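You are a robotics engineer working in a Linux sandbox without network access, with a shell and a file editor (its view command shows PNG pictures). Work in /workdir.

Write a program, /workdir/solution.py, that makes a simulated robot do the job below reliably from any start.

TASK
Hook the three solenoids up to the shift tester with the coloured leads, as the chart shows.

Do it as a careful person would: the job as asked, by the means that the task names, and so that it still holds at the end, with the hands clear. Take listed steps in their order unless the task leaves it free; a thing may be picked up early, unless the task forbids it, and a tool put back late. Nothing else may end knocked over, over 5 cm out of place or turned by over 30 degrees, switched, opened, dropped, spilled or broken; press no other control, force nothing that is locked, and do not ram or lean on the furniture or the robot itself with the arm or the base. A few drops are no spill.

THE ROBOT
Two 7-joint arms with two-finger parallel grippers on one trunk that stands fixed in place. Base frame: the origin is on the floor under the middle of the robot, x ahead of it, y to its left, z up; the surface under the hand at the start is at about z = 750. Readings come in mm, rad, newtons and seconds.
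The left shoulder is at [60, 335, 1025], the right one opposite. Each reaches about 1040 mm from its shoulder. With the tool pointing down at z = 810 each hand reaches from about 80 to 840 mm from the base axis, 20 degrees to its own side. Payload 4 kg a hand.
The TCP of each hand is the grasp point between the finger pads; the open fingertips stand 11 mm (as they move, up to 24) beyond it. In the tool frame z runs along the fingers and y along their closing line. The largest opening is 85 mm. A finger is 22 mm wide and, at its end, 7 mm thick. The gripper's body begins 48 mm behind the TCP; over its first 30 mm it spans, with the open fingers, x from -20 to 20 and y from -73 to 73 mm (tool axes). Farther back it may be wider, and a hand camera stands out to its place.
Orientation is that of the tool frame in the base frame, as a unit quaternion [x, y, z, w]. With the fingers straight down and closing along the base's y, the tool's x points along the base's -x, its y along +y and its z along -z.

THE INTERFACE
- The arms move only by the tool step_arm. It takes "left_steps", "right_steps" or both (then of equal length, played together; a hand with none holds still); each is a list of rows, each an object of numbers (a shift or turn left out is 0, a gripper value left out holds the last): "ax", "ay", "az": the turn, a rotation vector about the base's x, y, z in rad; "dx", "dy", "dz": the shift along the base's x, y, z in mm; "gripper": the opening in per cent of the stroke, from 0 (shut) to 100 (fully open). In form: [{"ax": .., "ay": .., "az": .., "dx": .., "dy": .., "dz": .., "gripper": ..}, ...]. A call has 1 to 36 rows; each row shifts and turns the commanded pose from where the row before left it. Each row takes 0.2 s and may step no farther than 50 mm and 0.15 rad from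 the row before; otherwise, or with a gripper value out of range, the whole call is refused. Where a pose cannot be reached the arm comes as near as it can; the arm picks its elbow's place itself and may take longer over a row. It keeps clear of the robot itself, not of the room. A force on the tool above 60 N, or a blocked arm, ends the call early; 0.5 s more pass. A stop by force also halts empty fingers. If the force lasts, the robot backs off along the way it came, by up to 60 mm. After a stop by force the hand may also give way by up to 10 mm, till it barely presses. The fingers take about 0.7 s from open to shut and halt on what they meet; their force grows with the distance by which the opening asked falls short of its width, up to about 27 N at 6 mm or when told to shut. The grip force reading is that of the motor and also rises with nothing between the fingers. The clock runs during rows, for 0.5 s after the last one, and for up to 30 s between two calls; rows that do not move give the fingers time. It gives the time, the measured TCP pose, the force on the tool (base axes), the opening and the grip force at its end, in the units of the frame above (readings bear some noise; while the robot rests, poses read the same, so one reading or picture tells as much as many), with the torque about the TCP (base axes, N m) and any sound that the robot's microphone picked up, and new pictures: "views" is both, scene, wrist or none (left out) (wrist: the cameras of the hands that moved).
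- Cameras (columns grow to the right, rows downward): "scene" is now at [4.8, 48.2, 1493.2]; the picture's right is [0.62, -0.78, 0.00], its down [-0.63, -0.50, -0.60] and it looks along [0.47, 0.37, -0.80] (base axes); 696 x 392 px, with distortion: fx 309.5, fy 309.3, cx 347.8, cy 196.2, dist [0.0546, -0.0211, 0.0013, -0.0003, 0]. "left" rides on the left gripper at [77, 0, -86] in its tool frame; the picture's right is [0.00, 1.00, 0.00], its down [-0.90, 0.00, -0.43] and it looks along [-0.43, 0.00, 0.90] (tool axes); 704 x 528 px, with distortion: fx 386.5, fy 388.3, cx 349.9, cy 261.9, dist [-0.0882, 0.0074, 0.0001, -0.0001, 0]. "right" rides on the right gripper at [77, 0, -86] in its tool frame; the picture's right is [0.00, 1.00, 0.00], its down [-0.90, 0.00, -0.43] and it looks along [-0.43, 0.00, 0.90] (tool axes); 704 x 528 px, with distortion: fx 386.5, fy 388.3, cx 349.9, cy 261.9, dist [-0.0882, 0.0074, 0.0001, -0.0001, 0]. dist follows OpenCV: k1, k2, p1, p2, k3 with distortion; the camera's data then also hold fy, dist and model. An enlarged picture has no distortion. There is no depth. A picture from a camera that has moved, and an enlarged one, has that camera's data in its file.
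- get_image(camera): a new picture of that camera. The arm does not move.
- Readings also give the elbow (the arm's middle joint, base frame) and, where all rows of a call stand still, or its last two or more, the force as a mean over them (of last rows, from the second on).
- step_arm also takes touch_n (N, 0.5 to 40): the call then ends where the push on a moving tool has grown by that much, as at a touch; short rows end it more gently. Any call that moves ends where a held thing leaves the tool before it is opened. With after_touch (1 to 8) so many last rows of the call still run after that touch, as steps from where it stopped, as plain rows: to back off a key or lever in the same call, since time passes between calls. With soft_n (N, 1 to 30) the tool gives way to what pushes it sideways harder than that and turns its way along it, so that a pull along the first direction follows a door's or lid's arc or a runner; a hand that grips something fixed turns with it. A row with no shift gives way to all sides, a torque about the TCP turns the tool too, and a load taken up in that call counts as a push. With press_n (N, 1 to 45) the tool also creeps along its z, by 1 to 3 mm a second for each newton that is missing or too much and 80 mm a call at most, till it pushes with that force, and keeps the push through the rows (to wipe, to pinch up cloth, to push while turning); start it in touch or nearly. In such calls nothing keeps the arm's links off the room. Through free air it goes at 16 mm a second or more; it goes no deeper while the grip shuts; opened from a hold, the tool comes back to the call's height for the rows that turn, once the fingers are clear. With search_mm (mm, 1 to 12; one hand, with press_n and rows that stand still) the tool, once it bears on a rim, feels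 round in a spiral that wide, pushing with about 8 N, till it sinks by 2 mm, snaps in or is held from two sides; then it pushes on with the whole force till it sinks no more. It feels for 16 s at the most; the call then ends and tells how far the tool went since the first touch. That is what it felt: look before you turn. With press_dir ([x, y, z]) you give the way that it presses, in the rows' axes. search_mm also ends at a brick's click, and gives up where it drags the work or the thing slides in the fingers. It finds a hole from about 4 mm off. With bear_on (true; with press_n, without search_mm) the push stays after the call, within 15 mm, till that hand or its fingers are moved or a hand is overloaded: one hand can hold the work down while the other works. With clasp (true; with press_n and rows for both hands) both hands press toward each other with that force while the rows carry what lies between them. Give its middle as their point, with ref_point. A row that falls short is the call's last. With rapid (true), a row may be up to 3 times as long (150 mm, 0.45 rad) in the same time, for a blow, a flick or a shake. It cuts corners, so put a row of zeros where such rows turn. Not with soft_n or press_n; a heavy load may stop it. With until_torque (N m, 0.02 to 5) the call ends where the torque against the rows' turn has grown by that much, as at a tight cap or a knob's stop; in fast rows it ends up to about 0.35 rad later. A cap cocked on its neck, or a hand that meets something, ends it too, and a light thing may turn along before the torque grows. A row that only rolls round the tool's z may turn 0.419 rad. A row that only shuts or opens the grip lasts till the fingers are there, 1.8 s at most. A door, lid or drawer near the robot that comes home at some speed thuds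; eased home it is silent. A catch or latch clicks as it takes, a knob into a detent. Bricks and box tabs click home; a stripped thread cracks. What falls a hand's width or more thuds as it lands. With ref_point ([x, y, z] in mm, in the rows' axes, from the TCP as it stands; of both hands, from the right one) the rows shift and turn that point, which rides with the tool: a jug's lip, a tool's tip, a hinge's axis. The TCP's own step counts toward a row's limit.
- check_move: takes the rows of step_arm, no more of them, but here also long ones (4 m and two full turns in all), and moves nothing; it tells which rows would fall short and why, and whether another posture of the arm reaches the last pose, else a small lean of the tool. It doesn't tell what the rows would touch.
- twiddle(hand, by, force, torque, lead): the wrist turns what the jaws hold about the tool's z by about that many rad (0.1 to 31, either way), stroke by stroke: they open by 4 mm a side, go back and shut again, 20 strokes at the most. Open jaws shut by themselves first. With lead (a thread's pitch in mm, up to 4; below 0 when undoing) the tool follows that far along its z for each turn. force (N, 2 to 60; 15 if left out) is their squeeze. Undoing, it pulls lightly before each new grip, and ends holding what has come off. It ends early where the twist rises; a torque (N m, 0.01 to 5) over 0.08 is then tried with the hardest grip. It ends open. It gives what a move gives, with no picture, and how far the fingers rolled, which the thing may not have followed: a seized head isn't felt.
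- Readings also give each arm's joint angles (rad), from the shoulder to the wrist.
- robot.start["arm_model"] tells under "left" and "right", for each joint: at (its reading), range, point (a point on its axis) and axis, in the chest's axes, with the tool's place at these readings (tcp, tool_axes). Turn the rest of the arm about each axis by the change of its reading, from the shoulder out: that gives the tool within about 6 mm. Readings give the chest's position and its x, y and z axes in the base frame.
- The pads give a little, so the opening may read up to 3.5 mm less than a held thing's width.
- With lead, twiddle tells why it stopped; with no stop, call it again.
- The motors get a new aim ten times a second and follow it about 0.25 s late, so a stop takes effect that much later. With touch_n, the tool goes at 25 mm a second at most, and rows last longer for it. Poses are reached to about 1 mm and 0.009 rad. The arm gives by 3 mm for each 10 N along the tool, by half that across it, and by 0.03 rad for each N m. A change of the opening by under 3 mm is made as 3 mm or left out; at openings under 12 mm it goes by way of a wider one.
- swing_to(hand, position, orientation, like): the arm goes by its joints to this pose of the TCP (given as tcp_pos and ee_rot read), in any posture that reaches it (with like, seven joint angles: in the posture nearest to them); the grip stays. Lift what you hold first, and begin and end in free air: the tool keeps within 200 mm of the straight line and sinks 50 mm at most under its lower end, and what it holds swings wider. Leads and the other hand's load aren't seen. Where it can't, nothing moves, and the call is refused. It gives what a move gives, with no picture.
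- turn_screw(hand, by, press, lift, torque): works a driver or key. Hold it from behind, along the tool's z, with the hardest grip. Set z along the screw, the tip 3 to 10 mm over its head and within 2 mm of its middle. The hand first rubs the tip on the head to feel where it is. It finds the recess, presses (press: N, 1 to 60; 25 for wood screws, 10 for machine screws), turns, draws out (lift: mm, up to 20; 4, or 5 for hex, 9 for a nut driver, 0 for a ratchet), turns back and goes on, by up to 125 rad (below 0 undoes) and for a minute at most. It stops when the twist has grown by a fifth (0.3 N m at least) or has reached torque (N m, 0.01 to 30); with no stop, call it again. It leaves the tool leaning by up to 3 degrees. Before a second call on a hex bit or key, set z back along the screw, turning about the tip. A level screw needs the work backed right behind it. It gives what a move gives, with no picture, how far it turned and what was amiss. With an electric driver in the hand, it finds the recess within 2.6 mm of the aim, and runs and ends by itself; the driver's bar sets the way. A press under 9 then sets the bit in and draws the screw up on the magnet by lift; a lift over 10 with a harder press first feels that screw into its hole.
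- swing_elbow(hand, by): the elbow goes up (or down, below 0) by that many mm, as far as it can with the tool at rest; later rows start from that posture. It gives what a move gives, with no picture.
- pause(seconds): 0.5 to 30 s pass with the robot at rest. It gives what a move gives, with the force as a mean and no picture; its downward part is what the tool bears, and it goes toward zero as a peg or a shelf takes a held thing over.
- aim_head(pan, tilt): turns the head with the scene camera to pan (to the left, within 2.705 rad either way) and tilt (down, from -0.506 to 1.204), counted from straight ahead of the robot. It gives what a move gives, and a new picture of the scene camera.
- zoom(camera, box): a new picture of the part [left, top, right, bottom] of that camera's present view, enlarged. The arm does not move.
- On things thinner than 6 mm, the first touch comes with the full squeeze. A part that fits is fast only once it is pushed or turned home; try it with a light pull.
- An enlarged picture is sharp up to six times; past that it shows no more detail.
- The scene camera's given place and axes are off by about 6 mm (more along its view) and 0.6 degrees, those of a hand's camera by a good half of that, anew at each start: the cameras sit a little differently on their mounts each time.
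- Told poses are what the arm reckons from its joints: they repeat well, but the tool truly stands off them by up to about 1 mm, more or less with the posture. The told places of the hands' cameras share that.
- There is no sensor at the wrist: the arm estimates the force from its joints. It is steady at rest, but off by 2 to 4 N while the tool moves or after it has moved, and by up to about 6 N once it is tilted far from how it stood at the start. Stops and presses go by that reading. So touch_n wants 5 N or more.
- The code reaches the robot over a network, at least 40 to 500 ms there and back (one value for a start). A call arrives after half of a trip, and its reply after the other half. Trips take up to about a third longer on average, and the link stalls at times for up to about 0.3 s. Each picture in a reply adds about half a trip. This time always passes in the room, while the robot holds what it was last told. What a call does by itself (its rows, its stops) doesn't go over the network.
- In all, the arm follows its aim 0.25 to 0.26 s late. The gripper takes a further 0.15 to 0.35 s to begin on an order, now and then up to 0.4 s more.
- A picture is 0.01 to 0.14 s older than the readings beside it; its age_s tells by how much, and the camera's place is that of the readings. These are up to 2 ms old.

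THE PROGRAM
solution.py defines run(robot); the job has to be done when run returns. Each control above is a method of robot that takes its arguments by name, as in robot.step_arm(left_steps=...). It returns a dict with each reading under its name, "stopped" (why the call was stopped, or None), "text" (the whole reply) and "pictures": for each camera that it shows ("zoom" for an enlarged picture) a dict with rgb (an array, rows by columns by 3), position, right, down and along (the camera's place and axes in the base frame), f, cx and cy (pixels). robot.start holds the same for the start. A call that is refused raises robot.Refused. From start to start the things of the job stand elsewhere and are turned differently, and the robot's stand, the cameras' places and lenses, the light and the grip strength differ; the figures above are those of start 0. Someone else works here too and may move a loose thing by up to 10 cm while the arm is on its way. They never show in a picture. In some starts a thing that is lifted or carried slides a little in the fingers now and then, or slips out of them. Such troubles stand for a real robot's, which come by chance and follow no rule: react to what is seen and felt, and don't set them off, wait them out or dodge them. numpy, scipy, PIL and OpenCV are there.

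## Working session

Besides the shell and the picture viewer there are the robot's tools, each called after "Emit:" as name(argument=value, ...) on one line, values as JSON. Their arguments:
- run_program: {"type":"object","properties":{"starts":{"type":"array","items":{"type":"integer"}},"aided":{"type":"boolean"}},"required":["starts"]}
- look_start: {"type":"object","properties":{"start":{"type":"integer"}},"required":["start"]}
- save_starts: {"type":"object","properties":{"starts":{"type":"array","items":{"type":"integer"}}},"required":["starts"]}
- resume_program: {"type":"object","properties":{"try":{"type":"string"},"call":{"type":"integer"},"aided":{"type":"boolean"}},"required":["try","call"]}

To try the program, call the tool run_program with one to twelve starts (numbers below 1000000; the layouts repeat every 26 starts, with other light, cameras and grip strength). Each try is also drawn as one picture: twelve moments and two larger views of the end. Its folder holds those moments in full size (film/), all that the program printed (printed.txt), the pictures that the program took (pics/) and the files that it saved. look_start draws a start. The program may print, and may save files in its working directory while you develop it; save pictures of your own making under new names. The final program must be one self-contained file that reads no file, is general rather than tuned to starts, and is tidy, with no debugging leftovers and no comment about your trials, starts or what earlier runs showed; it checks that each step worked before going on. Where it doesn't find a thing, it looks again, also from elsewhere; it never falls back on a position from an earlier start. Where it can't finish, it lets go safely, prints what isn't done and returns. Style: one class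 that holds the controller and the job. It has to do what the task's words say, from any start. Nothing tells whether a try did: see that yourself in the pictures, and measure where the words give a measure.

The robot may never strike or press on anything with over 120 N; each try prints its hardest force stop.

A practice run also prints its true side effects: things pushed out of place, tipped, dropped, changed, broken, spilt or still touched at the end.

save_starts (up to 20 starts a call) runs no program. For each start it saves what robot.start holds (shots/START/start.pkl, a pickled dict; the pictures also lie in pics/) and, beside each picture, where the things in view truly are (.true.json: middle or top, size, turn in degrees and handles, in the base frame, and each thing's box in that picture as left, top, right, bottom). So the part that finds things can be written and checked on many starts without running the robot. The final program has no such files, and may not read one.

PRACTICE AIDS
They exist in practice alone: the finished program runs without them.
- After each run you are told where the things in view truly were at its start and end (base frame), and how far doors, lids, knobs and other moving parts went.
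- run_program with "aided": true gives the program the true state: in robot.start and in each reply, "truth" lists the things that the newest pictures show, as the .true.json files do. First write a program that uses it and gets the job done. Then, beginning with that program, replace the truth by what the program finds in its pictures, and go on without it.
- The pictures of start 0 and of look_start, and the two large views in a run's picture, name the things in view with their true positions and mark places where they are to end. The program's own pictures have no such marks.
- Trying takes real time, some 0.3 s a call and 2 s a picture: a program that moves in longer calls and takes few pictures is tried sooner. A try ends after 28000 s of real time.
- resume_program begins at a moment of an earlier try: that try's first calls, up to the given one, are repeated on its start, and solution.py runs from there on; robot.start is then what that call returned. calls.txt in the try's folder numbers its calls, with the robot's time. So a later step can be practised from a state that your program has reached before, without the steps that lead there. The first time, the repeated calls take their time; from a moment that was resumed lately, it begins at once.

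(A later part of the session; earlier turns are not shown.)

```bash
cd /workdir && cat src/d_job.py; cat tmp/dev.py
```

```text
# ---------------------------------------------------------------- the job

class HookUp:
    """Moves the left arm, looks through its camera and does the job.

    An end is a pair of a lead's colour and a kind of plug.
    """

    def __init__(self, robot):
        self.robot = robot
        self.state = robot.start
        self.lens = make_view(robot.start["pictures"]["left"])
        self.lens_in_tool = chain(inverse(self.tool()), self.lens["told"])
        self.mount = np.zeros(6)
        self.bench = BENCH_Z
        self.units = {}
        self.labels = {}
        self.wiring = {}
        self.seated = set()
        self.failures = {}

    # ---- moving

    def tool(self, hand="left"):
        return (np.array(self.state[hand + "_tcp_pos"], float),
                Rotation.from_quat(self.state[hand + "_ee_rot"]).as_matrix())

    def force(self):
        return np.array(self.state["left_force"], float)

    def heard(self, sound):
        return any(line.startswith("heard") and sound in line for line in self.state["text"].splitlines())

    def play(self, rows, hand="left", **options):
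        """Plays any number of rows; tells whether they ran to their end."""
        for first in range(0, len(rows), 36):
            self.state = self.robot.step_arm(**{hand + "_steps": rows[first:first + 36]}, **options)
            if self.state["stopped"]:
                return False
        return True

    def go(self, pose, gap=None, stride=35.0, hand="left", **options):
        """Moves straight to a pose; tells whether the hand got there."""
        rows = rows_between(self.tool(hand), pose, stride)
        if gap is not None:
            rows[0]["gripper"] = 100 * gap / STROKE
        return self.play(rows + [{}], hand, **options) and np.linalg.norm(self.tool(hand)[0] - pose[0]) < 6

    def set_gap(self, gap):
        """Opens or shuts the fingers; gives the width at which they halt."""
        self.play([{"gripper": 100 * gap / STROKE}, {}])
        return self.state["left_gripper_width"]

    def rise(self):
        position, axes = self.tool()
        if position[2] < self.bench + CLEAR_HEIGHT - 5:
            self.go((np.r_[position[:2], self.bench + CLEAR_HEIGHT], axes))

    def travel(self, pose, gap=STROKE):
        """Moves the empty hand to a pose high over the bench."""
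        self.rise()
        return self.go(pose, gap)

    def solids(self):
        """Everything that the hand has to keep clear of, as pairs of a pose and a box."""
        return ([(unit, box) for kind, unit in self.units.items() for box in BOXES[kind]]
                + [(self.socket(end), SEATED_BOX) for end in self.seated])

    def socket(self, end):
        unit = self.units[end[1]]
        return sockets_of(unit)[self.wiring[end]], unit[1]

    def has_room(self, pose, gap):
        return abs(yaw_of(pose[1])) < WIDEST_YAW and clearance(self.solids(), pose, gap) > 4

    def way_is_clear(self, poses, gap):
        return all(self.has_room(pose, gap) for a, b in zip(poses, poses[1:]) for pose in poses_between(a, b, 12))

    # ---- looking

    def facing(self, target, yaw, lean, distance):
        """The pose from which the hand camera sees a point from that far, clear of the fingers."""
        axes = tool_axes(yaw, lean)
        ray = axes @ self.lens_in_tool[1] @ unit_vector(np.array([0, -0.15, 1.0]))
        return target - distance * ray - axes @ self.lens_in_tool[0], axes

    def look(self, points=None):
        """A view from the hand camera; enlarged round the points, if there are any."""
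        if points is None:
            picture = self.robot.get_image(camera="left")["pictures"]["left"]
        else:
            now = mounted(dict(self.lens, told=chain(self.tool(), self.lens_in_tool)), self.mount)
            picture = self.robot.zoom(camera="left", box=box_round(now, points))["pictures"]["zoom"]
        return mounted(make_view(picture), self.mount)

    # ---- getting ready

    def get_ready(self):
        """Takes the right hand out of the way and brings the left arm into its working posture."""
        self.go((np.array([330.0, -380.0, 1080.0]), FINGERS_DOWN), hand="right")
        self.state = self.robot.swing_to(hand="left", position=[520, 400, 1030], like=WORK_POSTURE,
                                         orientation=Rotation.from_matrix(tool_axes(0)).as_quat().tolist())

    def find_units(self):
        """Finds the tester and the valve body, and calibrates the hand camera on their sockets."""
        for y in (400, 300, 520, 180):
            self.travel((np.array([470.0, y, 1080.0]), tool_axes(0, 0.45)))
            rough = spot_units(self.look(), self.bench)
            if len(rough) < 2:
                continue
            sightings = {kind: self.sight(kind, unit) for kind, unit in rough.items()}
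            if min(map(len, sightings.values())) < 3:
                continue
            mount, units, misfit = adjust(sum(sightings.values(), []), rough)
            if misfit < 2.0:
                self.mount, self.units = mount, units
                self.bench = np.mean([unit[0][2] for unit in units.values()]) - SOCKET_HEIGHT
                self.labels = {kind: read_labels(mounted(sightings[kind][0][1], mount), units[kind], kind) for kind in units}
                return True
        return False

    def sight(self, kind, unit):
        """Looks at a unit's sockets from several sides."""
        sightings = []
        for yaw, lean, distance in ((0, 0.7, 210), (0.55, 0.45, 210), (-0.55, 0.45, 210), (0, LEAN, 210)):
            self.travel(self.facing(unit[0], heading(unit[1][:, 0]) + yaw, lean, distance))
            view = self.look(place(unit, corners([(0, 55), (-70, 70), (-15, 40)])))
            pixels = see_sockets(view, unit, kind)
            if pixels is not None:
                sightings.append((kind, view, pixels))
        return sightings

    def find_wiring(self):
        """Reads the chart, which stands behind the units."""
        behind = np.mean([place(unit, [215, -15, 105]) for unit in self.units.values()], axis=0)
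        for aside, distance in ((0, 450), (-80, 420), (80, 420), (-180, 470), (180, 470)):
            middle = behind + [0, aside, 0]
            self.travel(self.facing(middle, 0, 0.8, distance))
            view = self.look(middle + corners([(0, 0), (-290, 290), (-110, 110)]))
            self.wiring = read_chart(view, middle, self.labels)
            if self.wiring:
                return True
        return False

    # ---- finding the loose plugs

    def survey(self, loose):
        """Views of the bench and the poses of the loose ends that they show."""
        front = np.r_[np.mean([unit[0][:2] for unit in self.units.values()], axis=0), self.bench]
        area = plane_grid(front + [-150, 0, 8], [1, 0, 0], [0, 1, 0], (560, 960), 1.0)
        views, fits = [], {}
        for x, y, z, lean in STATIONS:
            if len(views) >= 3 and all(end in fits for end in loose):
                break
            self.travel((front + [x, y, z], tool_axes(0, lean)))
            views.append(mark_leads(self.look(), self.solids()))
            for colour in {colour for colour, _ in loose}:
                for near in plug_spots(views[-1], colour, area):
                    kind, plug, misfit = see_plug(views[-1], colour, near, self.bench) or (None, None, np.inf)
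                    if (colour, kind) in loose and misfit < fits.get((colour, kind), (None, np.inf))[1]:
                        fits[colour, kind] = (plug, misfit)
        return views, {end: fits[end][0] for end in loose if end in fits}

    def look_closely(self, end, plug, views):
        """The pose of a plug as seen from over its cable, and how much is in the fingers' way there."""
        colour, kind = end
        self.travel(self.facing(plug[0], heading(plug[1][:, 0]), LEAN, 240))
        view = mark_leads(self.look(place(plug, corners([(-45, 55), (-45, 45), (0, 0)]))), self.solids())
        seen = see_plug(view, colour, plug[0], self.bench)
        if seen is None or seen[0] != kind or np.linalg.norm(seen[1][0] - plug[0]) > 15:
            return None, None
        plug = seen[1]
        spot = (np.r_[plug[0][:2], self.bench], turn("z", heading(plug[1][:, 0])))
        return plug, clutter(views + [view], COLOURS, spot, width_of(plug, kind))

    # ---- taking and moving

    def take(self, grip, width):
        """Sets the fingertips on the bench round a thing and shuts them; tells whether they hold it."""
        gap = width + 10
        if (self.travel(shifted(grip, 115 * UP), gap) and self.go(shifted(grip, 12 * UP), touch_n=8)):
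            self.go(shifted(grip, -3.5 * UP), stride=1.5, touch_n=6)
            if self.tool()[0][2] < grip[0][2] + 3.5 and abs(self.set_gap(0) - width + 0.5) < 2.5:
                return True
        self.set_gap(gap)
        return False

    def lay_down(self, grip, width):
        """Lowers what the fingers hold onto the bench and lets go of it."""
        self.go(shifted(grip, 2 * UP), stride=10, touch_n=6)
        self.set_gap(width + 8)

    def shift_aside(self, end, plug, views):
        """Takes a lead by its cable, as near to the plug as there is room, and draws it into the open."""
        others = [colour for colour in COLOURS if colour != end[0]]
        grips = ((spot, (spot[0] + 23.5 * UP, tool_axes(heading(way * spot[1][:, 0]), 0)))
                 for spot in cable_spots(views, end[0], plug, self.bench) for way in (1, -1))
        for spot, grip in grips:
            if self.has_room(grip, CABLE + 10) and clutter(views, others, spot, CABLE) == 0:
                goal = self.open_place(end, plug, grip, views)
                if goal is not None:
                    if self.take(grip, CABLE):
                        if self.go(shifted(grip, 14 * UP), touch_n=10) and self.go(shifted(goal, 14 * UP), touch_n=10):
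                            self.lay_down(goal, CABLE)
                        self.set_gap(CABLE + 10)
                    return True
        return False

    def open_place(self, end, plug, grip, views):
        """Where to draw a grip on the cable, so that the plug comes to lie free; None if it can't move."""
        colour, kind = end
        face = self.units[kind][0]
        partners = [self.socket(other)[0] for other in self.seated if other[0] == colour]
        follows = np.clip(1.25 - np.linalg.norm((grip[0] - plug[0])[:2]) / 200, 0.35, 1)
        ring = plane_grid(np.zeros(3), [1, 0, 0], [0, 1, 0], (60, 70), 2.0) + CABLE / 2 * UP
        options = []
        for length, way, twist in itertools.product((45, 80, 120, 160), np.arange(12) * np.pi / 6, (0, 0.7, -0.7)):
            shift = turn("z", way)[:, 0] * length
            point = grip[0] + turn("z", follows * twist) @ (plug[0] - grip[0]) + follows * shift
            spot = (np.r_[point[:2], self.bench], turn("z", heading(plug[1][:, 0]) + follows * twist))
            litter = sum(filled(views, other, place(spot, ring), least=2).sum() for other in COLOURS if other != colour)
            goal = (grip[0] + shift, turn("z", twist) @ grip[1])
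            strain = [np.linalg.norm(p - socket + [70, 0, 0]) - 280 for socket in partners for p in (point, goal[0])]
            amiss = [point[0] - face[0] + 110, 340 - goal[0][0], abs(point[1] - self.units["round"][0][1] + 90) - 320,
                     100 * (abs(heading(spot[1][:, 0])) - 2.2), *strain]
            cost = 0.2 * length + 15 * abs(twist) + 2 * np.maximum(amiss, 0).sum() + min(litter, 30) * 2
            options.append((cost, goal))
        for _, goal in sorted(options, key=lambda option: option[0]):
            if self.way_is_clear([grip, goal], CABLE + 10):
                return goal
        return None

    # ---- plugging in

    def hand_at(self, socket, kind, hold, depth, offset=(0, 0)):
        """The tool's pose that puts the tip of the held plug that deep into a socket."""
        middle = [depth - PLUGS[kind]["size"][0] / 2 - PLUGS[kind]["nose"], *offset]
        return chain((place(socket, middle), socket[1]), inverse(hold))

    def carry(self, goal, gap):
        """Carries the held plug low over the bench to a pose before its socket."""
        start = self.tool()
        for height, back in itertools.product((62, 90, 125), (0, 50)):
            level, lane = self.bench + 26 + height, goal[0][0] - 25 - back
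            way = [(np.r_[start[0][:2], level], start[1]),
                   (np.array([min(start[0][0], lane), start[0][1], level]), start[1]),
                   (np.array([lane, goal[0][1], level]), goal[1]),
                   (np.r_[goal[0][:2], level], goal[1])]
            if self.way_is_clear(way, gap):
                break
        return all(self.go(pose, touch_n=10) for pose in way + [goal])

    def take_aim(self, end, hold):
        """The socket and the plug in the hand as the camera sees them now; None if the plug is amiss."""
        colour, kind = end
        guess = chain(self.tool(), hold)
        plug = see_held(self.look(place(guess, corners([(-22, 22), (-12, 12), (-9, 9)]))), colour, kind, guess)
        if plug is None:
            return None, None
        socket = self.socket(end)
        view = self.look(place(socket, corners([(0, 0), (-15, 15), (-16, 16)])))
        score, point = peak(*match_socket(view, socket, kind, (25, 29) if kind == "round" else (25, 19)))
        return (point, socket[1]) if score > 0.55 else socket, chain(inverse(self.tool()), plug)

    def push_home(self, socket, kind, hold, offset):
        """Pushes the plug into its socket; tells whether it snapped in. It ends with no push left."""
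        axis = socket[1][:, 0]
        for depth in (-9, -5, -2):
            self.go(self.hand_at(socket, kind, hold, depth, offset), stride=8)
        entry, rest = self.tool()[0] + 2 * axis, self.force()
        snapped, push = False, 0.0
        for _ in range(30):
            self.play([row(1.2 * axis + (0.2 * UP if push > 4 else 0))])
            push, depth = (rest - self.force()) @ axis, (self.tool()[0] - entry) @ axis
            snapped = self.heard("snap")
            if snapped or push > 27 or (push > 9 and depth < 1.5) or depth > PLUGS[kind]["nose"] + 4:
                break
        for _ in range(6):
            load = self.force() - rest
            if abs(load @ axis) < 2.5:
                break
            self.play([row(load * [0.42, 0.1, 0.0] - 0.07 * push * UP * 0)])
        return snapped

    def plug_in(self, end, plug):
        """Takes a plug from the bench and plugs it in; else it is laid back."""
        kind, width = end[1], PLUGS[end[1]]["size"][1]
        if not self.take(plug_grip(plug, self.bench), width):
            return False
        grip = self.tool()
        hold = chain(inverse(plug_grip(plug, self.bench)), plug)
        if self.carry(self.hand_at(self.socket(end), kind, hold, -STANDOFF), width):
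            for offset in ((0, 0), (0, 1.2), (0, -1.2), (1.2, 0), (-1.2, 0)):
                socket, hold = self.take_aim(end, hold)
                if hold is None or not self.has_room(self.hand_at(socket, kind, hold, PLUGS[kind]["nose"]), width):
                    break
                if self.push_home(socket, kind, hold, offset):
                    self.set_gap(width + 7)
                    self.go(shifted(self.tool(), 30 * UP - 6 * socket[1][:, 0]), stride=10)
                    self.seated.add(end)
                    return True
                self.go(self.hand_at(socket, kind, hold, -STANDOFF), stride=10)
        if self.state["left_gripper_width"] > width / 2:
            self.carry(shifted(grip, 20 * UP), width)
            self.lay_down(grip, width)
        self.set_gap(width + 8)
        return False

    def check_seated(self):
        """Looks at the plugs in their sockets, and counts only those as seated that are seen to be home."""
        for kind, unit in self.units.items():
            ends = [end for end in self.seated if end[1] == kind]
            if not ends:
                continue
            middle = place(unit, [-PLUGS[kind]["size"][0] / 2, 0, 0])
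            self.travel(self.facing(middle, heading(unit[1][:, 0]), 0.15, 230))
            view = self.look(place(unit, corners([(-50, 15), (-70, 70), (0, 0)])))
            for end in ends:
                if not is_home(view, *end, self.socket(end)):
                    self.seated.discard(end)

    # ---- the order of the work

    def next_step(self):
        """Surveys the bench, then frees one loose end or plugs it in."""
        def span(colour):
            return np.linalg.norm(self.socket((colour, "round"))[0] - self.socket((colour, "flat"))[0])

        loose = sorted(set(self.wiring) - self.seated, key=lambda end: (
            self.failures.get(end, 0) // 2, round(span(end[0]) / 20), self.socket((end[0], "round"))[0][1], end[1]))
        views, plugs = self.survey(loose)
        cramped = [end for end in plugs
                   if not self.has_room(plug_grip(plugs[end], self.bench), width_of(plugs[end], end[1]) + 10)]
        if any(self.shift_aside(end, plugs[end], views) for end in cramped):
            return
        for end in [end for end in plugs if end not in cramped]:
            plug, litter = self.look_closely(end, plugs[end], views)
            if plug is not None and litter < 3:
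                if not self.plug_in(end, plug):
                    self.failures[end] = self.failures.get(end, 0) + 1
                return
        any(self.shift_aside(end, plugs[end], views) for end in plugs)

    def work(self):
        self.get_ready()
        if not self.find_units():
            return "the tester and the valve body were not found; nothing is hooked up"
        if not self.find_wiring():
            return "the chart could not be read; nothing is hooked up"
        for _ in range(MOST_STEPS):
            self.next_step()
            if self.seated == set(self.wiring):
                self.check_seated()
                if self.seated == set(self.wiring):
                    return None
        return "not plugged in: " + ", ".join(f"the {c} lead's {k} plug" for c, k in sorted(set(self.wiring) - self.seated))


def run(robot):
    job = HookUp(robot)
    amiss = job.work()
    job.rise()
    print("Not done: " + amiss if amiss else "All three leads are hooked up as the chart shows.")

# ---- development logging
import pickle, time as _t
np.set_printoptions(precision=2,suppress=True,linewidth=200)
_LOG=open('log.txt','w')
def _L(*a): print(*a,file=_LOG,flush=True)
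def _f(x):
    if isinstance(x,tuple) and len(x)==2 and isinstance(x[1],np.ndarray) and x[1].shape==(3,3):
        return f"<{np.round(x[0],1).tolist()} ypr{np.round(Rotation.from_matrix(x[1]).as_euler('ZYX'),3).tolist()}>"
    if isinstance(x,dict): return 'view' if 'rgb' in x else '{'+', '.join(f'{k}:{_f(v)}' for k,v in x.items())+'}'
    if isinstance(x,(list,tuple)): return '('+', '.join(_f(v) for v in x)+')'
    if isinstance(x,(float,np.floating)): return f'{x:.2f}'
    return str(x)
_depth=[0]; _calls=[0]
class _R:
    def __init__(s,r): s._r=r; s.start=r.start; s.Refused=r.Refused; s.n=0
    def __getattr__(s,k):
        fn=getattr(s._r,k)
        def w(**kw):
            o=fn(**kw); _calls[0]+=1
            if k in('step_arm','swing_to','pause'):
                h=[l for l in o['text'].split('\n') if l.startswith('heard') or 'fell short' in l or 'short' in l]
                _L('  '*_depth[0]+f"#{_calls[0]} {o['time']:.0f}s p{o['left_tcp_pos']} F{o['left_force']} w{o['left_gripper_width']}/{o['left_finger_force']}",(o['stopped'] or '')[:110],*h, *([np.array(o['left_joint angles'])] if k=='swing_to' or np.abs(o['left_joint angles']).max()>2.95 else []))
            else: _L('  '*_depth[0]+f'#{_calls[0]} {k}', *[f"\n      T {t['name']} {t['centre']} {t.get('yaw')} {t.get('tilt')}" for t in o.get('truth',[]) if k=='zoom' and ('plug' in t['name'] or 'connector' in t['name'])])
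            return o
        return w
def _wrap(name,fn,method):
    def w(*a,**k):
        args=a[1:] if method else a
        if method: _L('  '*_depth[0]+f'> {name}',' '.join(_f(x) for x in args if not isinstance(x,list)))
        _depth[0]+=1; r=fn(*a,**k); _depth[0]-=1
        _L('  '*_depth[0]+f'< {name}',_f(r) if name not in('sight',) else len(r)); return r
    return w
for _n in 'find_units find_wiring survey look_closely take lay_down shift_aside open_place carry take_aim push_home plug_in check_seated turn_over'.split():
    if hasattr(HookUp,_n): setattr(HookUp,_n,_wrap(_n,getattr(HookUp,_n),True))
for _n in 'adjust read_chart see_held is_home'.split(): globals()[_n]=_wrap(_n,globals()[_n],False)
_fp=fit_plug
def fit_plug(camera,body,relief,kind,first,spread):
    r=_fp(camera,body,relief,kind,first,spread)
    if spread[0]<20: _L('  '*_depth[0]+'fit',_f(chain(inverse(first),r[0])),round(r[1],3))
    return r
_ms=match_socket
def match_socket(view,unit,kind,size):
    r=_ms(view,unit,kind,size)
    if size[0]<100: s,p=peak(*r); _L('  '*_depth[0]+'socket',round(float(s),2),p-unit[0])
    return r
_ns=HookUp.next_step
def _next(self):
    pickle.dump({k:v for k,v in self.__dict__.items() if k in('mount','bench','units','labels','wiring','seated','failures')},open(f'state_{_calls[0]:03d}.pkl','wb'))
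    _L(f'=== step at call {_calls[0]} seated {sorted(self.seated)} cpu {_t.process_time():.0f}'); return _ns(self)
HookUp.next_step=_next
_run=run
def run(robot): _run(_R(robot))
```

Emit:
run_program(starts=[15,11], aided=true)

```text
start 15: the program ran to its end; ended at 1275 s after 430 calls; force stops 0; side effects: none; picture: runs/013_start15/film.png
truly, at the start (base frame, mm): red test lead middle [594.0, 424.0, 753.0]; red round-pin plug middle [566.0, 632.0, 757.0], turned 8.0 degrees; red flat connector middle [622.0, 215.0, 757.0], turned -172.0 degrees; yellow test lead middle [466.0, 449.0, 753.0]; yellow round-pin plug middle [506.0, 655.0, 757.0], turned -11.0 degrees; yellow flat connector middle [425.0, 242.0, 757.0], turned 169.0 degrees; blue test lead middle [535.0, 265.0, 753.0]; blue round-pin plug middle [555.0, 475.0, 757.0], turned -6.0 degrees; blue flat connector middle [514.0, 56.0, 757.0], turned 174.0 degrees; scored rotor middle [570.0, -130.0, 787.0], turned -90.0 degrees; flange nut middle [550.0, -260.0, 801.0], turned -90.0 degrees
truly, at the end (base frame, mm): red test lead middle [510.0, 387.0, 763.0]; red round-pin plug middle [646.0, 490.0, 798.0], turned -90.0 degrees; red flat connector middle [502.0, 199.0, 757.0], turned -150.0 degrees; yellow test lead middle [473.0, 333.0, 813.0]; yellow round-pin plug middle [643.0, 443.0, 798.0], turned -85.0 degrees; yellow flat connector middle [328.0, 212.0, 866.0], turned 176.0 degrees; blue test lead middle [459.0, 265.0, 753.0]; blue round-pin plug middle [493.0, 469.0, 757.0], turned -15.0 degrees; blue flat connector middle [512.0, 72.0, 757.0], turned -147.0 degrees; pump cover middle [550.0, -310.0, 799.0], turned -90.0 degrees; new rotor middle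 [550.0, -310.0, 796.0], turned -90.0 degrees; flange nut middle [550.0, -260.0, 801.0], turned -90.0 degrees; scrap tray middle [570.0, -510.0, 766.0], turned -90.0 degrees; scored rotor middle [570.0, -130.0, 787.0], turned -90.0 degrees
Not done: not plugged in: the blue lead's flat plug, the blue lead's round plug, the red lead's flat plug, the yellow lead's flat plug

start 11: the program ran to its end; ended at 1846 s after 384 calls; force stops 0; side effects: none; picture: runs/013_start11/film.png
truly, at the start (base frame, mm): red test lead middle [623.0, 291.0, 754.0]; red round-pin plug middle [583.0, 497.0, 757.0], turned 10.0 degrees; red flat connector middle [659.0, 85.0, 757.0], turned -173.0 degrees; yellow test lead middle [465.0, 379.0, 753.0]; yellow round-pin plug middle [466.0, 590.0, 757.0], turned 0.0 degrees; yellow flat connector middle [464.0, 168.0, 757.0], turned 180.0 degrees; blue test lead middle [628.0, 390.0, 753.0]; blue round-pin plug middle [625.0, 600.0, 757.0], turned 0.0 degrees; blue flat connector middle [615.0, 182.0, 757.0], turned 175.0 degrees; pump cover middle [550.0, -310.0, 799.0], turned -90.0 degrees; scrap tray middle [570.0, -510.0, 766.0], turned -90.0 degrees; new rotor middle [550.0, -310.0, 796.0], turned -90.0 degrees; flange nut middle [550.0, -260.0, 801.0], turned -90.0 degrees; leaflet middle [809.0, -310.0, 883.0], turned -90.0 degrees; scored rotor middle [570.0, -130.0, 787.0], turned -90.0 degrees
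truly, at the end (base frame, mm): red test lead middle [525.0, 281.0, 756.0]; red round-pin plug middle [428.0, 455.0, 757.0], turned 56.0 degrees; red flat connector middle [567.0, 94.0, 757.0], turned -136.0 degrees; yellow test lead middle [411.0, 370.0, 753.0]; yellow round-pin plug middle [396.0, 575.0, 757.0], turned -12.0 degrees; yellow flat connector middle [463.0, 167.0, 757.0], turned -167.0 degrees; blue test lead middle [507.0, 534.0, 753.0]; blue round-pin plug middle [542.0, 732.0, 757.0], turned -25.0 degrees; blue flat connector middle [499.0, 333.0, 757.0], turned 157.0 degrees; hook-up chart middle [885.0, 364.0, 908.0], turned -89.0 degrees; pump cover middle [550.0, -310.0, 799.0], turned -90.0 degrees; new rotor middle [550.0, -310.0, 796.0], turned -90.0 degrees; flange nut middle [550.0, -260.0, 801.0], turned -90.0 degrees; scrap tray middle [570.0, -510.0, 766.0], turned -90.0 degrees
Not done: not plugged in: the blue lead's flat plug, the blue lead's round plug, the red lead's flat plug, the red lead's round plug, the yellow lead's flat plug, the yellow lead's round plug
```

```bash
cd /workdir && cut -c1-230 runs/013_start15/log.txt | grep -v '^ *T ' | sed -n 1,260p
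```

```text
#1 4s p[388.8, 491.7, 1139.9] F[1.4, -0.4, 0.7] w85.1/0.1 
#2 15s p[520.0, 399.4, 1030.4] F[0.2, -0.1, 2.8] w85.1/0.1  [-1.07  0.75 -1.62  1.67 -2.23 -1.32 -0.64]
> find_units 
  #3 17s p[469.3, 400.7, 1079.7] F[-0.4, 0.4, -1.5] w85.1/0.1 
  #4 get_image
  #5 20s p[589.8, 444.9, 896.3] F[-0.6, -0.7, -1.7] w85.1/0.0 
  #6 zoom 
  #7 24s p[619.6, 427.4, 907.5] F[0.3, -2.1, -1.5] w85.1/0.1 
  #8 zoom 
  #9 29s p[621.1, 464.4, 909.1] F[-0.9, 2.0, -1.1] w85.1/0.1 
  #10 zoom 
  #11 32s p[636.7, 445.9, 912.7] F[-0.7, 1.2, -0.1] w85.1/0.2 
  #12 zoom 
  #13 36s p[584.5, 219.1, 896.7] F[0.9, 0.9, -1.9] w85.1/0.1 
  #14 zoom 
  #15 40s p[615.2, 200.2, 908.1] F[-0.2, 0.0, -1.1] w85.1/0.0 
  #16 zoom 
  #17 45s p[617.0, 239.3, 908.0] F[0.6, 1.4, 2.2] w85.1/0.2 
  #18 zoom 
  #19 48s p[631.3, 218.9, 913.7] F[-0.5, -0.4, -0.1] w85.1/0.1 
  #20 zoom 
  < adjust ([-0.44  1.89  2.25 -0.   -0.    0.  ], {round:<[659.4, 445.3, 797.1] ypr[0.01, 0.0, 0.0]>, flat:<[659.5, 215.5, 796.8] ypr[0.008, 0.0, 0.0]>}, 0.29)
< find_units True
> find_wiring 
  #21 53s p[589.3, 318.0, 1102.7] F[0.1, -0.3, -2.0] w85.1/0.2 
  #22 zoom 
  < read_chart {('red', 'round'):0, ('yellow', 'round'):1, ('blue', 'round'):2, ('red', 'flat'):1, ('yellow', 'flat'):2, ('blue', 'flat'):0}
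< find_wiring True
=== step at call 22 seated [] cpu 10
> survey 
  #23 56s p[439.7, 330.5, 1089.2] F[0.4, 0.5, -0.4] w85.1/0.0 
  #24 get_image
  #25 65s p[358.9, 500.2, 1079.6] F[-0.6, -0.1, 1.0] w85.1/0.1 
  #26 get_image
  #27 71s p[489.9, 160.1, 1057.8] F[0.8, 0.3, 0.3] w85.1/0.0 
  #28 get_image
< survey ((view, view, view), {('blue', 'flat'):<[510.3, 56.7, 766.4] ypr[-1.676, -0.002, 0.006]>, ('blue', 'round'):<[546.8, 475.8, 765.1] ypr[1.523, 0.0, -0.0]>, ('yellow', 'flat'):<[422.4, 238.3, 764.4] ypr[-1.762, -0.002, -0.0
> shift_aside (red, flat) <[617.6, 213.4, 760.3] ypr[-1.442, -0.004, -0.0]>
  > open_place (red, flat) <[617.6, 213.4, 760.3] ypr[-1.442, -0.004, -0.0]> <[611.7, 306.6, 772.5] ypr[-1.743, 0.0, -3.142]>
  < open_place <[451.7, 306.6, 772.5] ypr[-1.743, 0.0, -3.142]>
  > take <[611.7, 306.6, 772.5] ypr[-1.743, 0.0, -3.142]> 4.50
    #29 86s p[612.5, 307.0, 887.5] F[1.3, 0.3, 0.0] w14.7/0.0 
    #30 91s p[611.9, 306.5, 785.2] F[0.2, 0.0, 0.7] w14.7/0.0 
    #31 94s p[611.5, 306.4, 774.0] F[0.4, 1.0, 0.1] w14.7/0.0 stopped in row 11 (left hand): the force on the tool changed by as much as was asked; the commanded pose now l
    #32 96s p[611.6, 306.3, 774.0] F[0.9, 0.3, -0.4] w3.2/43.7 
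  < take True
  #33 97s p[611.4, 307.0, 787.0] F[0.9, -0.1, -0.7] w3.2/43.5 
  #34 105s p[452.2, 306.2, 785.7] F[1.6, 0.9, -0.6] w3.2/43.8 
  > lay_down <[451.7, 306.6, 772.5] ypr[-1.743, 0.0, -3.142]> 4.50
    #35 106s p[451.0, 307.1, 775.1] F[0.8, 1.4, 1.8] w3.2/44.0 
    #36 108s p[451.0, 307.1, 775.1] F[0.6, 1.3, 1.9] w13.1/0.1 
  < lay_down None
  #37 109s p[451.0, 307.1, 775.1] F[0.8, 1.4, 1.8] w13.1/0.2 
< shift_aside True
=== step at call 37 seated [] cpu 29
> survey 
  #38 111s p[451.3, 307.0, 889.2] F[-0.4, 0.7, 1.1] w13.1/0.1 
  #39 115s p[439.6, 330.3, 1089.1] F[-0.5, 0.6, 1.0] w85.1/0.1 
  #40 get_image
  #41 126s p[359.1, 499.7, 1078.7] F[-0.2, 1.0, 0.5] w85.1/0.1 
  #42 get_image
  #43 133s p[489.1, 161.4, 1058.8] F[1.9, -0.6, -0.4] w85.1/0.1 
  #44 get_image
< survey ((view, view, view), {('blue', 'flat'):<[512.7, 55.4, 758.3] ypr[-1.253, -0.003, -0.001]>, ('blue', 'round'):<[500.9, 464.3, 765.5] ypr[1.275, -0.006, -0.003]>, ('yellow', 'flat'):<[422.2, 238.1, 763.7] ypr[-1.726, -0.002
> look_closely (blue, flat) <[512.7, 55.4, 758.3] ypr[-1.253, -0.003, -0.001]>
  #45 150s p[503.7, 84.6, 899.2] F[-0.2, -0.3, 1.9] w85.1/0.1 
  #46 zoom 
< look_closely (<[512.5, 55.7, 757.7] ypr[-1.245, -0.0, -0.001]>, 0)
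> plug_in (blue, flat) <[512.5, 55.7, 757.7] ypr[-1.245, -0.0, -0.001]>
  > take <[510.2, 62.3, 775.0] ypr[1.897, 0.26, 3.142]> 20.00
    #47 153s p[509.8, 62.2, 890.2] F[0.8, 2.0, 1.4] w29.6/0.0 
    #48 158s p[510.4, 62.0, 786.7] F[1.4, 1.8, 2.7] w29.6/0.0 
    #49 162s p[510.9, 62.1, 775.6] F[1.4, 0.9, 2.0] w29.6/0.0 stopped in row 12 (left hand): the force on the tool changed by as much as was asked; the commanded pose now l
    #50 163s p[511.2, 62.2, 776.1] F[1.8, 1.1, 4.0] w20.0/43.6 
  < take True
  > carry <[602.1, 260.0, 814.1] ypr[-3.133, 0.26, 3.141]> 20.00
    #51 167s p[510.9, 62.4, 836.3] F[0.9, -0.1, 1.6] w20.0/43.7 
    #52 168s p[511.5, 61.4, 837.1] F[0.8, -0.6, 0.6] w20.0/43.7 
    #53 177s p[577.7, 261.0, 837.2] F[0.3, 0.8, -0.2] w20.0/44.3 
    #54 180s p[602.2, 260.2, 836.5] F[-0.1, 0.0, -0.4] w20.0/43.4 
    #55 182s p[601.1, 260.0, 814.0] F[1.5, -1.6, -1.2] w20.0/43.9 
  < carry True
  > take_aim (blue, flat) <[-2.3, 0.0, 18.5] ypr[3.142, -0.26, 3.141]>
    #56 zoom 
      fit <[0.4, -0.1, -1.6] ypr[0.001, 0.003, -0.001]> 0.041
    < see_held <[608.4, 260.0, 795.2] ypr[0.013, 0.004, -0.001]>
    #57 zoom 
    socket 0.91 [-0.    0.39  0.4 ]
  < take_aim (<[659.1, 260.9, 797.2] ypr[0.008, 0.0, 0.0]>, <[-2.3, -0.1, 20.1] ypr[3.14, -0.263, 3.14]>)
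  > carry <[511.2, 62.2, 796.1] ypr[1.895, 0.258, -3.14]> 20.00
    #58 185s p[601.4, 260.0, 837.6] F[-0.2, -1.4, -0.6] w20.0/43.8 
    #59 191s p[486.9, 260.3, 836.4] F[-0.1, 1.1, -0.5] w20.0/43.8 
    #60 200s p[485.0, 61.8, 836.2] F[0.3, 0.9, 0.5] w20.0/44.2 
    #61 202s p[510.9, 62.2, 836.9] F[0.1, 2.6, 1.1] w20.0/44.1 
    #62 204s p[511.7, 62.2, 796.3] F[2.1, 1.1, 0.9] w20.0/43.7 
  < carry True
  > lay_down <[511.2, 62.2, 776.1] ypr[1.895, 0.258, -3.14]> 20.00
    #63 206s p[511.5, 61.9, 778.1] F[1.6, -0.1, 1.3] w20.0/43.9 
    #64 208s p[511.8, 61.9, 778.5] F[0.5, 0.2, 0.4] w27.5/0.0 
  < lay_down None
  #65 209s p[511.8, 61.9, 778.4] F[0.5, 0.1, 0.2] w27.5/0.0 
< plug_in False
=== step at call 65 seated [] cpu 56
> survey 
  #66 211s p[511.4, 61.9, 889.5] F[1.8, 0.4, 0.1] w27.5/0.1 
  #67 214s p[439.5, 331.6, 1087.7] F[0.0, -1.0, -0.2] w84.8/0.1 
  #68 get_image
  #69 220s p[359.3, 500.5, 1078.3] F[1.5, 0.2, -1.5] w84.8/0.1 
  #70 get_image
  #71 227s p[489.1, 159.5, 1058.6] F[0.4, -0.1, 1.4] w84.8/0.0 
  #72 get_image
< survey ((view, view, view), {('blue', 'flat'):<[510.8, 56.7, 766.6] ypr[-1.219, 0.001, -0.004]>, ('blue', 'round'):<[496.7, 461.4, 764.3] ypr[1.447, -0.005, -0.0]>, ('yellow', 'flat'):<[343.0, 271.7, 762.1] ypr[-1.978, 0.001, 0.
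> look_closely (blue, flat) <[510.8, 56.7, 766.6] ypr[-1.219, 0.001, -0.004]>
  #73 239s p[501.1, 85.0, 908.1] F[0.6, 0.8, 1.7] w84.8/0.0 
  #74 zoom 
< look_closely (<[513.8, 55.2, 757.5] ypr[-1.208, -0.0, -0.0]>, 0)
> plug_in (blue, flat) <[513.8, 55.2, 757.5] ypr[-1.208, -0.0, -0.0]>
  > take <[511.3, 61.8, 775.0] ypr[1.934, 0.26, -3.142]> 20.00
    #75 245s p[511.6, 62.4, 889.4] F[-1.1, 0.8, 0.3] w30.4/0.0 
    #76 250s p[510.6, 61.5, 787.4] F[2.9, 0.5, 0.4] w30.4/0.0 
    #77 253s p[511.4, 61.7, 775.5] F[-0.5, 0.9, 2.9] w30.4/0.2 stopped in row 10 (left hand): the force on the tool changed by as much as was asked; the commanded pose now l
    #78 255s p[511.4, 61.5, 776.2] F[-1.0, 0.3, 3.3] w20.0/43.5 
  < take True
  > carry <[602.1, 260.0, 814.3] ypr[-3.133, 0.26, 3.142]> 20.00
    #79 258s p[511.7, 61.5, 836.4] F[0.1, 0.3, -0.3] w20.0/43.7 
    #80 260s p[511.8, 61.4, 837.1] F[0.3, 0.7, -0.1] w20.0/44.1 
    #81 269s p[576.8, 260.8, 836.5] F[-0.4, -0.7, 0.1] w20.0/44.0 
    #82 271s p[601.4, 259.7, 836.7] F[0.2, 1.7, -0.1] w20.0/43.7 
    #83 273s p[602.1, 260.2, 815.0] F[1.1, 0.3, 1.0] w20.0/43.9 
  < carry True
  > take_aim (blue, flat) <[-2.3, 0.0, 18.7] ypr[3.142, -0.26, 3.142]>
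    #84 zoom 
      fit <[-0.0, 0.2, -1.5] ypr[0.001, 0.012, -0.002]> 0.043
    < see_held <[609.1, 260.6, 796.0] ypr[0.01, 0.011, 0.007]>
    #85 zoom 
    socket 0.91 [-0.    0.42  0.45]
  < take_aim (<[659.1, 260.9, 797.3] ypr[0.008, 0.0, 0.0]>, <[-1.9, 0.2, 20.1] ypr[3.14, -0.271, 3.14]>)
  > carry <[511.4, 61.5, 796.2] ypr[1.936, 0.263, 3.141]> 20.00
    #86 276s p[602.3, 260.0, 837.1] F[0.7, 0.1, -0.9] w20.0/43.8 
    #87 282s p[486.9, 260.7, 836.7] F[0.4, -1.0, 1.0] w20.0/44.0 
    #88 291s p[486.8, 61.5, 837.0] F[-0.9, 0.5, 0.9] w20.0/43.3 
    #89 293s p[511.5, 61.5, 836.4] F[0.7, -0.1, 2.2] w20.0/43.8 
    #90 296s p[510.3, 61.0, 796.9] F[0.4, -1.1, 0.5] w20.0/43.8 
  < carry True
  > lay_down <[511.4, 61.5, 776.2] ypr[1.936, 0.263, 3.141]> 20.00
    #91 298s p[511.6, 61.9, 777.9] F[0.2, 2.3, 0.9] w20.0/43.5 
    #92 299s p[511.7, 61.8, 778.0] F[0.2, 2.0, 1.4] w28.8/0.0 
  < lay_down None
  #93 300s p[511.8, 61.8, 778.1] F[0.2, 2.1, 1.4] w28.8/0.0 
< plug_in False
=== step at call 93 seated [] cpu 74
> survey 
  #94 302s p[512.0, 61.6, 889.1] F[0.3, 1.3, -0.2] w28.8/0.0 
  #95 306s p[439.8, 331.0, 1088.8] F[0.6, -1.1, 0.4] w85.1/0.0 
  #96 get_image
  #97 313s p[359.4, 500.3, 1079.4] F[-0.5, -2.7, 0.2] w85.1/0.0 
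  #98 get_image
  #99 324s p[489.2, 159.8, 1058.3] F[2.3, 0.8, 0.6] w85.1/0.0 
  #100 get_image
< survey ((view, view, view), {('blue', 'round'):<[497.0, 462.6, 762.7] ypr[1.447, -0.005, -0.0]>, ('yellow', 'flat'):<[339.0, 274.1, 762.2] ypr[-2.035, 0.001, 0.001]>, ('yellow', 'round'):<[499.6, 650.6, 762.0] ypr[1.372, -0.003,
> look_closely (blue, round) <[497.0, 462.6, 762.7] ypr[1.447, -0.005, -0.0]>
  #101 340s p[493.2, 432.8, 903.0] F[1.6, 0.2, 0.1] w85.1/0.0 
  #102 zoom 
< look_closely (<[501.8, 467.4, 756.2] ypr[1.479, 0.0, -0.0]>, 0)
> plug_in (blue, round) <[501.8, 467.4, 756.2] ypr[1.479, 0.0, -0.0]>
  > take <[501.2, 460.5, 775.0] ypr[-1.663, 0.26, 3.142]> 15.00
    #103 343s p[501.9, 461.1, 890.4] F[1.4, -1.6, 0.0] w25.3/0.1 
    #104 348s p[500.7, 459.4, 787.0] F[-0.3, -1.5, 0.0] w25.3/0.1 
    #105 352s p[500.7, 460.7, 775.9] F[-0.5, -0.7, 1.9] w25.3/0.0 stopped in row 11 (left hand): the force on the tool changed by as much as was asked; the commanded pose now l
    #106 354s p[500.7, 460.7, 776.3] F[0.2, -1.0, 1.7] w15.2/43.6 
  < take True
  > carry <[600.9, 399.7, 815.9] ypr[-3.132, 0.26, 3.142]> 15.00
    #107 357s p[501.0, 460.9, 836.6] F[0.7, -0.6, -1.1] w15.2/43.6 
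    #108 358s p[501.0, 460.8, 837.2] F[0.9, -0.7, -0.3] w15.2/43.7 
    #109 363s p[575.3, 398.6, 836.4] F[0.0, 0.7, -0.1] w15.2/44.0 
    #110 365s p[600.3, 400.0, 837.2] F[0.6, -1.6, -1.2] w15.2/44.2 
    #111 367s p[601.0, 399.5, 816.0] F[0.2, 1.2, 0.8] w15.2/44.2 
  < carry True
  > take_aim (blue, round) <[-1.9, -0.0, 20.0] ypr[-3.142, -0.26, 3.142]>
    #112 zoom 
      fit <[5.4, 0.2, 2.3] ypr[-0.001, -0.063, 0.0]> 0.12
    < see_held None
  < take_aim (None, None)
  > carry <[500.7, 460.7, 796.3] ypr[-1.664, 0.262, -3.137]> 15.00
    #113 370s p[600.9, 399.8, 836.9] F[-0.8, -0.8, -0.8] w15.2/44.0 
    #114 376s p[476.0, 399.7, 836.9] F[0.1, 0.4, 0.1] w15.2/43.8 
    #115 380s p[475.5, 460.8, 836.4] F[0.9, -2.1, -0.9] w15.2/43.8 
    #116 382s p[501.5, 461.1, 837.4] F[-0.3, 0.0, -0.2] w15.2/44.0 
    #117 385s p[500.2, 460.6, 796.6] F[1.0, -0.8, -0.2] w15.2/44.0 
  < carry True
  > lay_down <[500.7, 460.7, 776.3] ypr[-1.664, 0.262, -3.137]> 15.00
    #118 387s p[500.0, 460.6, 777.8] F[0.7, 0.7, 0.1] w15.2/43.6 
    #119 388s p[500.0, 460.6, 778.0] F[0.6, 0.6, 0.3] w23.7/0.0 
  < lay_down None
  #120 389s p[500.0, 460.6, 778.0] F[0.6, 0.8, 0.4] w23.7/0.2 
< plug_in False
=== step at call 120 seated [] cpu 100
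> survey 
  #121 391s p[500.9, 460.0, 888.9] F[0.8, -1.2, 0.1] w23.7/0.0 
  #122 395s p[438.8, 330.5, 1089.0] F[0.6, 0.2, 0.2] w85.1/0.0 
  #123 get_image
  #124 403s p[360.0, 500.5, 1078.6] F[2.6, 1.0, 1.4] w85.1/0.0 
  #125 get_image
  #126 414s p[489.6, 159.8, 1059.0] F[1.0, 0.8, 1.3] w85.1/0.0 
  #127 get_image
< survey ((view, view, view), {('blue', 'round'):<[496.2, 471.9, 759.6] ypr[1.342, 0.0, -0.003]>, ('yellow', 'flat'):<[338.8, 274.6, 763.9] ypr[-2.037, 0.001, 0.0]>, ('yellow', 'round'):<[499.5, 650.0, 762.5] ypr[1.385, -0.004, 0.
> look_closely (blue, round) <[496.2, 471.9, 759.6] ypr[1.342, 0.0, -0.003]>
  #128 428s p[489.7, 442.9, 900.9] F[1.1, -0.9, -0.2] w85.1/0.1 
  #129 zoom 
< look_closely (<[499.6, 473.5, 756.8] ypr[1.39, 0.0, -0.001]>, 0)
> plug_in (blue, round) <[499.6, 473.5, 756.8] ypr[1.39, 0.0, -0.001]>
  > take <[498.3, 466.6, 775.0] ypr[-1.751, 0.26, -3.142]> 15.00
    #130 431s p[498.2, 466.1, 889.4] F[-0.6, -0.6, -1.0] w24.8/0.1 
    #131 436s p[497.9, 466.7, 787.3] F[-0.7, -1.7, -0.3] w24.8/0.2 
    #132 439s p[498.0, 466.5, 775.9] F[1.8, -0.5, 1.0] w24.8/0.0 stopped in row 12 (left hand): the force on the tool changed by as much as was asked; the commanded pose now l
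    #133 441s p[498.2, 466.6, 776.2] F[1.8, -1.6, 1.5] w14.7/43.9 
  < take True
  > carry <[600.9, 399.7, 815.3] ypr[-3.132, 0.26, 3.141]> 15.00
    #134 444s p[498.4, 466.7, 836.4] F[0.7, -0.2, 0.4] w14.7/43.8 
    #135 446s p[498.2, 466.5, 837.4] F[-0.6, -0.5, 0.4] w14.7/43.7 
    #136 451s p[576.4, 400.3, 837.5] F[0.7, 0.3, -1.0] w14.7/43.9 
    #137 453s p[600.0, 399.5, 836.7] F[-0.4, 0.1, 1.0] w14.7/43.6 
    #138 455s p[601.2, 399.8, 815.2] F[0.1, -0.7, 0.3] w14.7/43.9 
  < carry True
  > take_aim (blue, round) <[-2.1, 0.0, 19.3] ypr[-3.142, -0.26, 3.141]>
    #139 zoom 
      fit <[-0.5, 0.2, 2.9] ypr[0.001, -0.038, -0.0]> 0.033
    < see_held <[607.6, 400.2, 800.0] ypr[0.013, -0.034, 0.004]>
    #140 zoom 
    socket 0.94 [-0.01  0.62  0.01]
  < take_aim (<[659.9, 400.9, 797.1] ypr[0.01, 0.0, 0.0]>, <[-2.3, 0.2, 16.4] ypr[3.141, -0.222, 3.141]>)
  > carry <[498.2, 466.6, 796.2] ypr[-1.748, 0.263, 3.14]> 15.00
    #141 458s p[601.6, 399.9, 836.8] F[-0.7, 1.3, -1.3] w14.7/43.8 
    #142 464s p[473.1, 400.6, 837.1] F[1.0, 0.4, 0.0] w14.7/43.6 
    #143 468s p[472.9, 466.9, 837.3] F[1.2, -1.9, 0.2] w15.2/44.5 
    #144 470s p[498.4, 466.1, 836.4] F[0.7, -2.0, -0.5] w14.7/43.8 
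    #145 473s p[498.2, 466.1, 796.7] F[2.2, -0.6, 0.9] w14.7/43.5 
  < carry True
  > lay_down <[498.2, 466.6, 776.2] ypr[-1.748, 0.263, 3.14]> 15.00
    #146 474s p[498.3, 467.0, 778.1] F[0.8, -1.7, -1.2] w14.7/43.7 
    #147 476s p[498.3, 466.9, 778.1] F[0.8, -1.7, -1.1] w23.7/0.0 
  < lay_down None
  #148 477s p[498.2, 466.9, 778.1] F[0.8, -1.7, -1.1] w23.7/0.1 
< plug_in False
=== step at call 148 seated [] cpu 123
> survey 
  #149 479s p[498.6, 466.2, 889.3] F[2.5, -0.7, -0.1] w23.7/0.0 
  #150 483s p[438.3, 331.2, 1089.2] F[-0.4, 0.4, 0.5] w85.1/0.0 
  #151 get_image
  #152 488s p[359.8, 500.6, 1079.0] F[0.1, 0.0, 0.6] w85.1/0.1 
  #153 get_image
  #154 496s p[489.6, 160.3, 1059.1] F[1.8, -0.2, 1.6] w85.1/0.1 
  #155 get_image
< survey ((view, view, view), {('yellow', 'flat'):<[339.0, 273.5, 761.9] ypr[-2.025, 0.0, 0.003]>, ('yellow', 'round'):<[499.8, 650.6, 762.3] ypr[1.378, -0.003, 0.001]>, ('red', 'flat'):<[498.5, 205.4, 760.8] ypr[-1.326, -0.003, -
> look_closely (yellow, flat) <[339.0, 273.5, 761.9] ypr[-2.025, 0.0, 0.003]>
  #156 510s p[352.7, 301.2, 903.5] F[2.6, 0.7, 1.7] w85.1/0.0 
  #157 zoom 
< look_closely (<[339.7, 271.9, 757.4] ypr[-2.035, 0.0, 0.0]>, 0)
> plug_in (yellow, flat) <[339.7, 271.9, 757.4] ypr[-2.035, 0.0, 0.0]>
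  > take <[342.8, 278.2, 775.0] ypr[1.107, 0.26, 3.142]> 20.00
```

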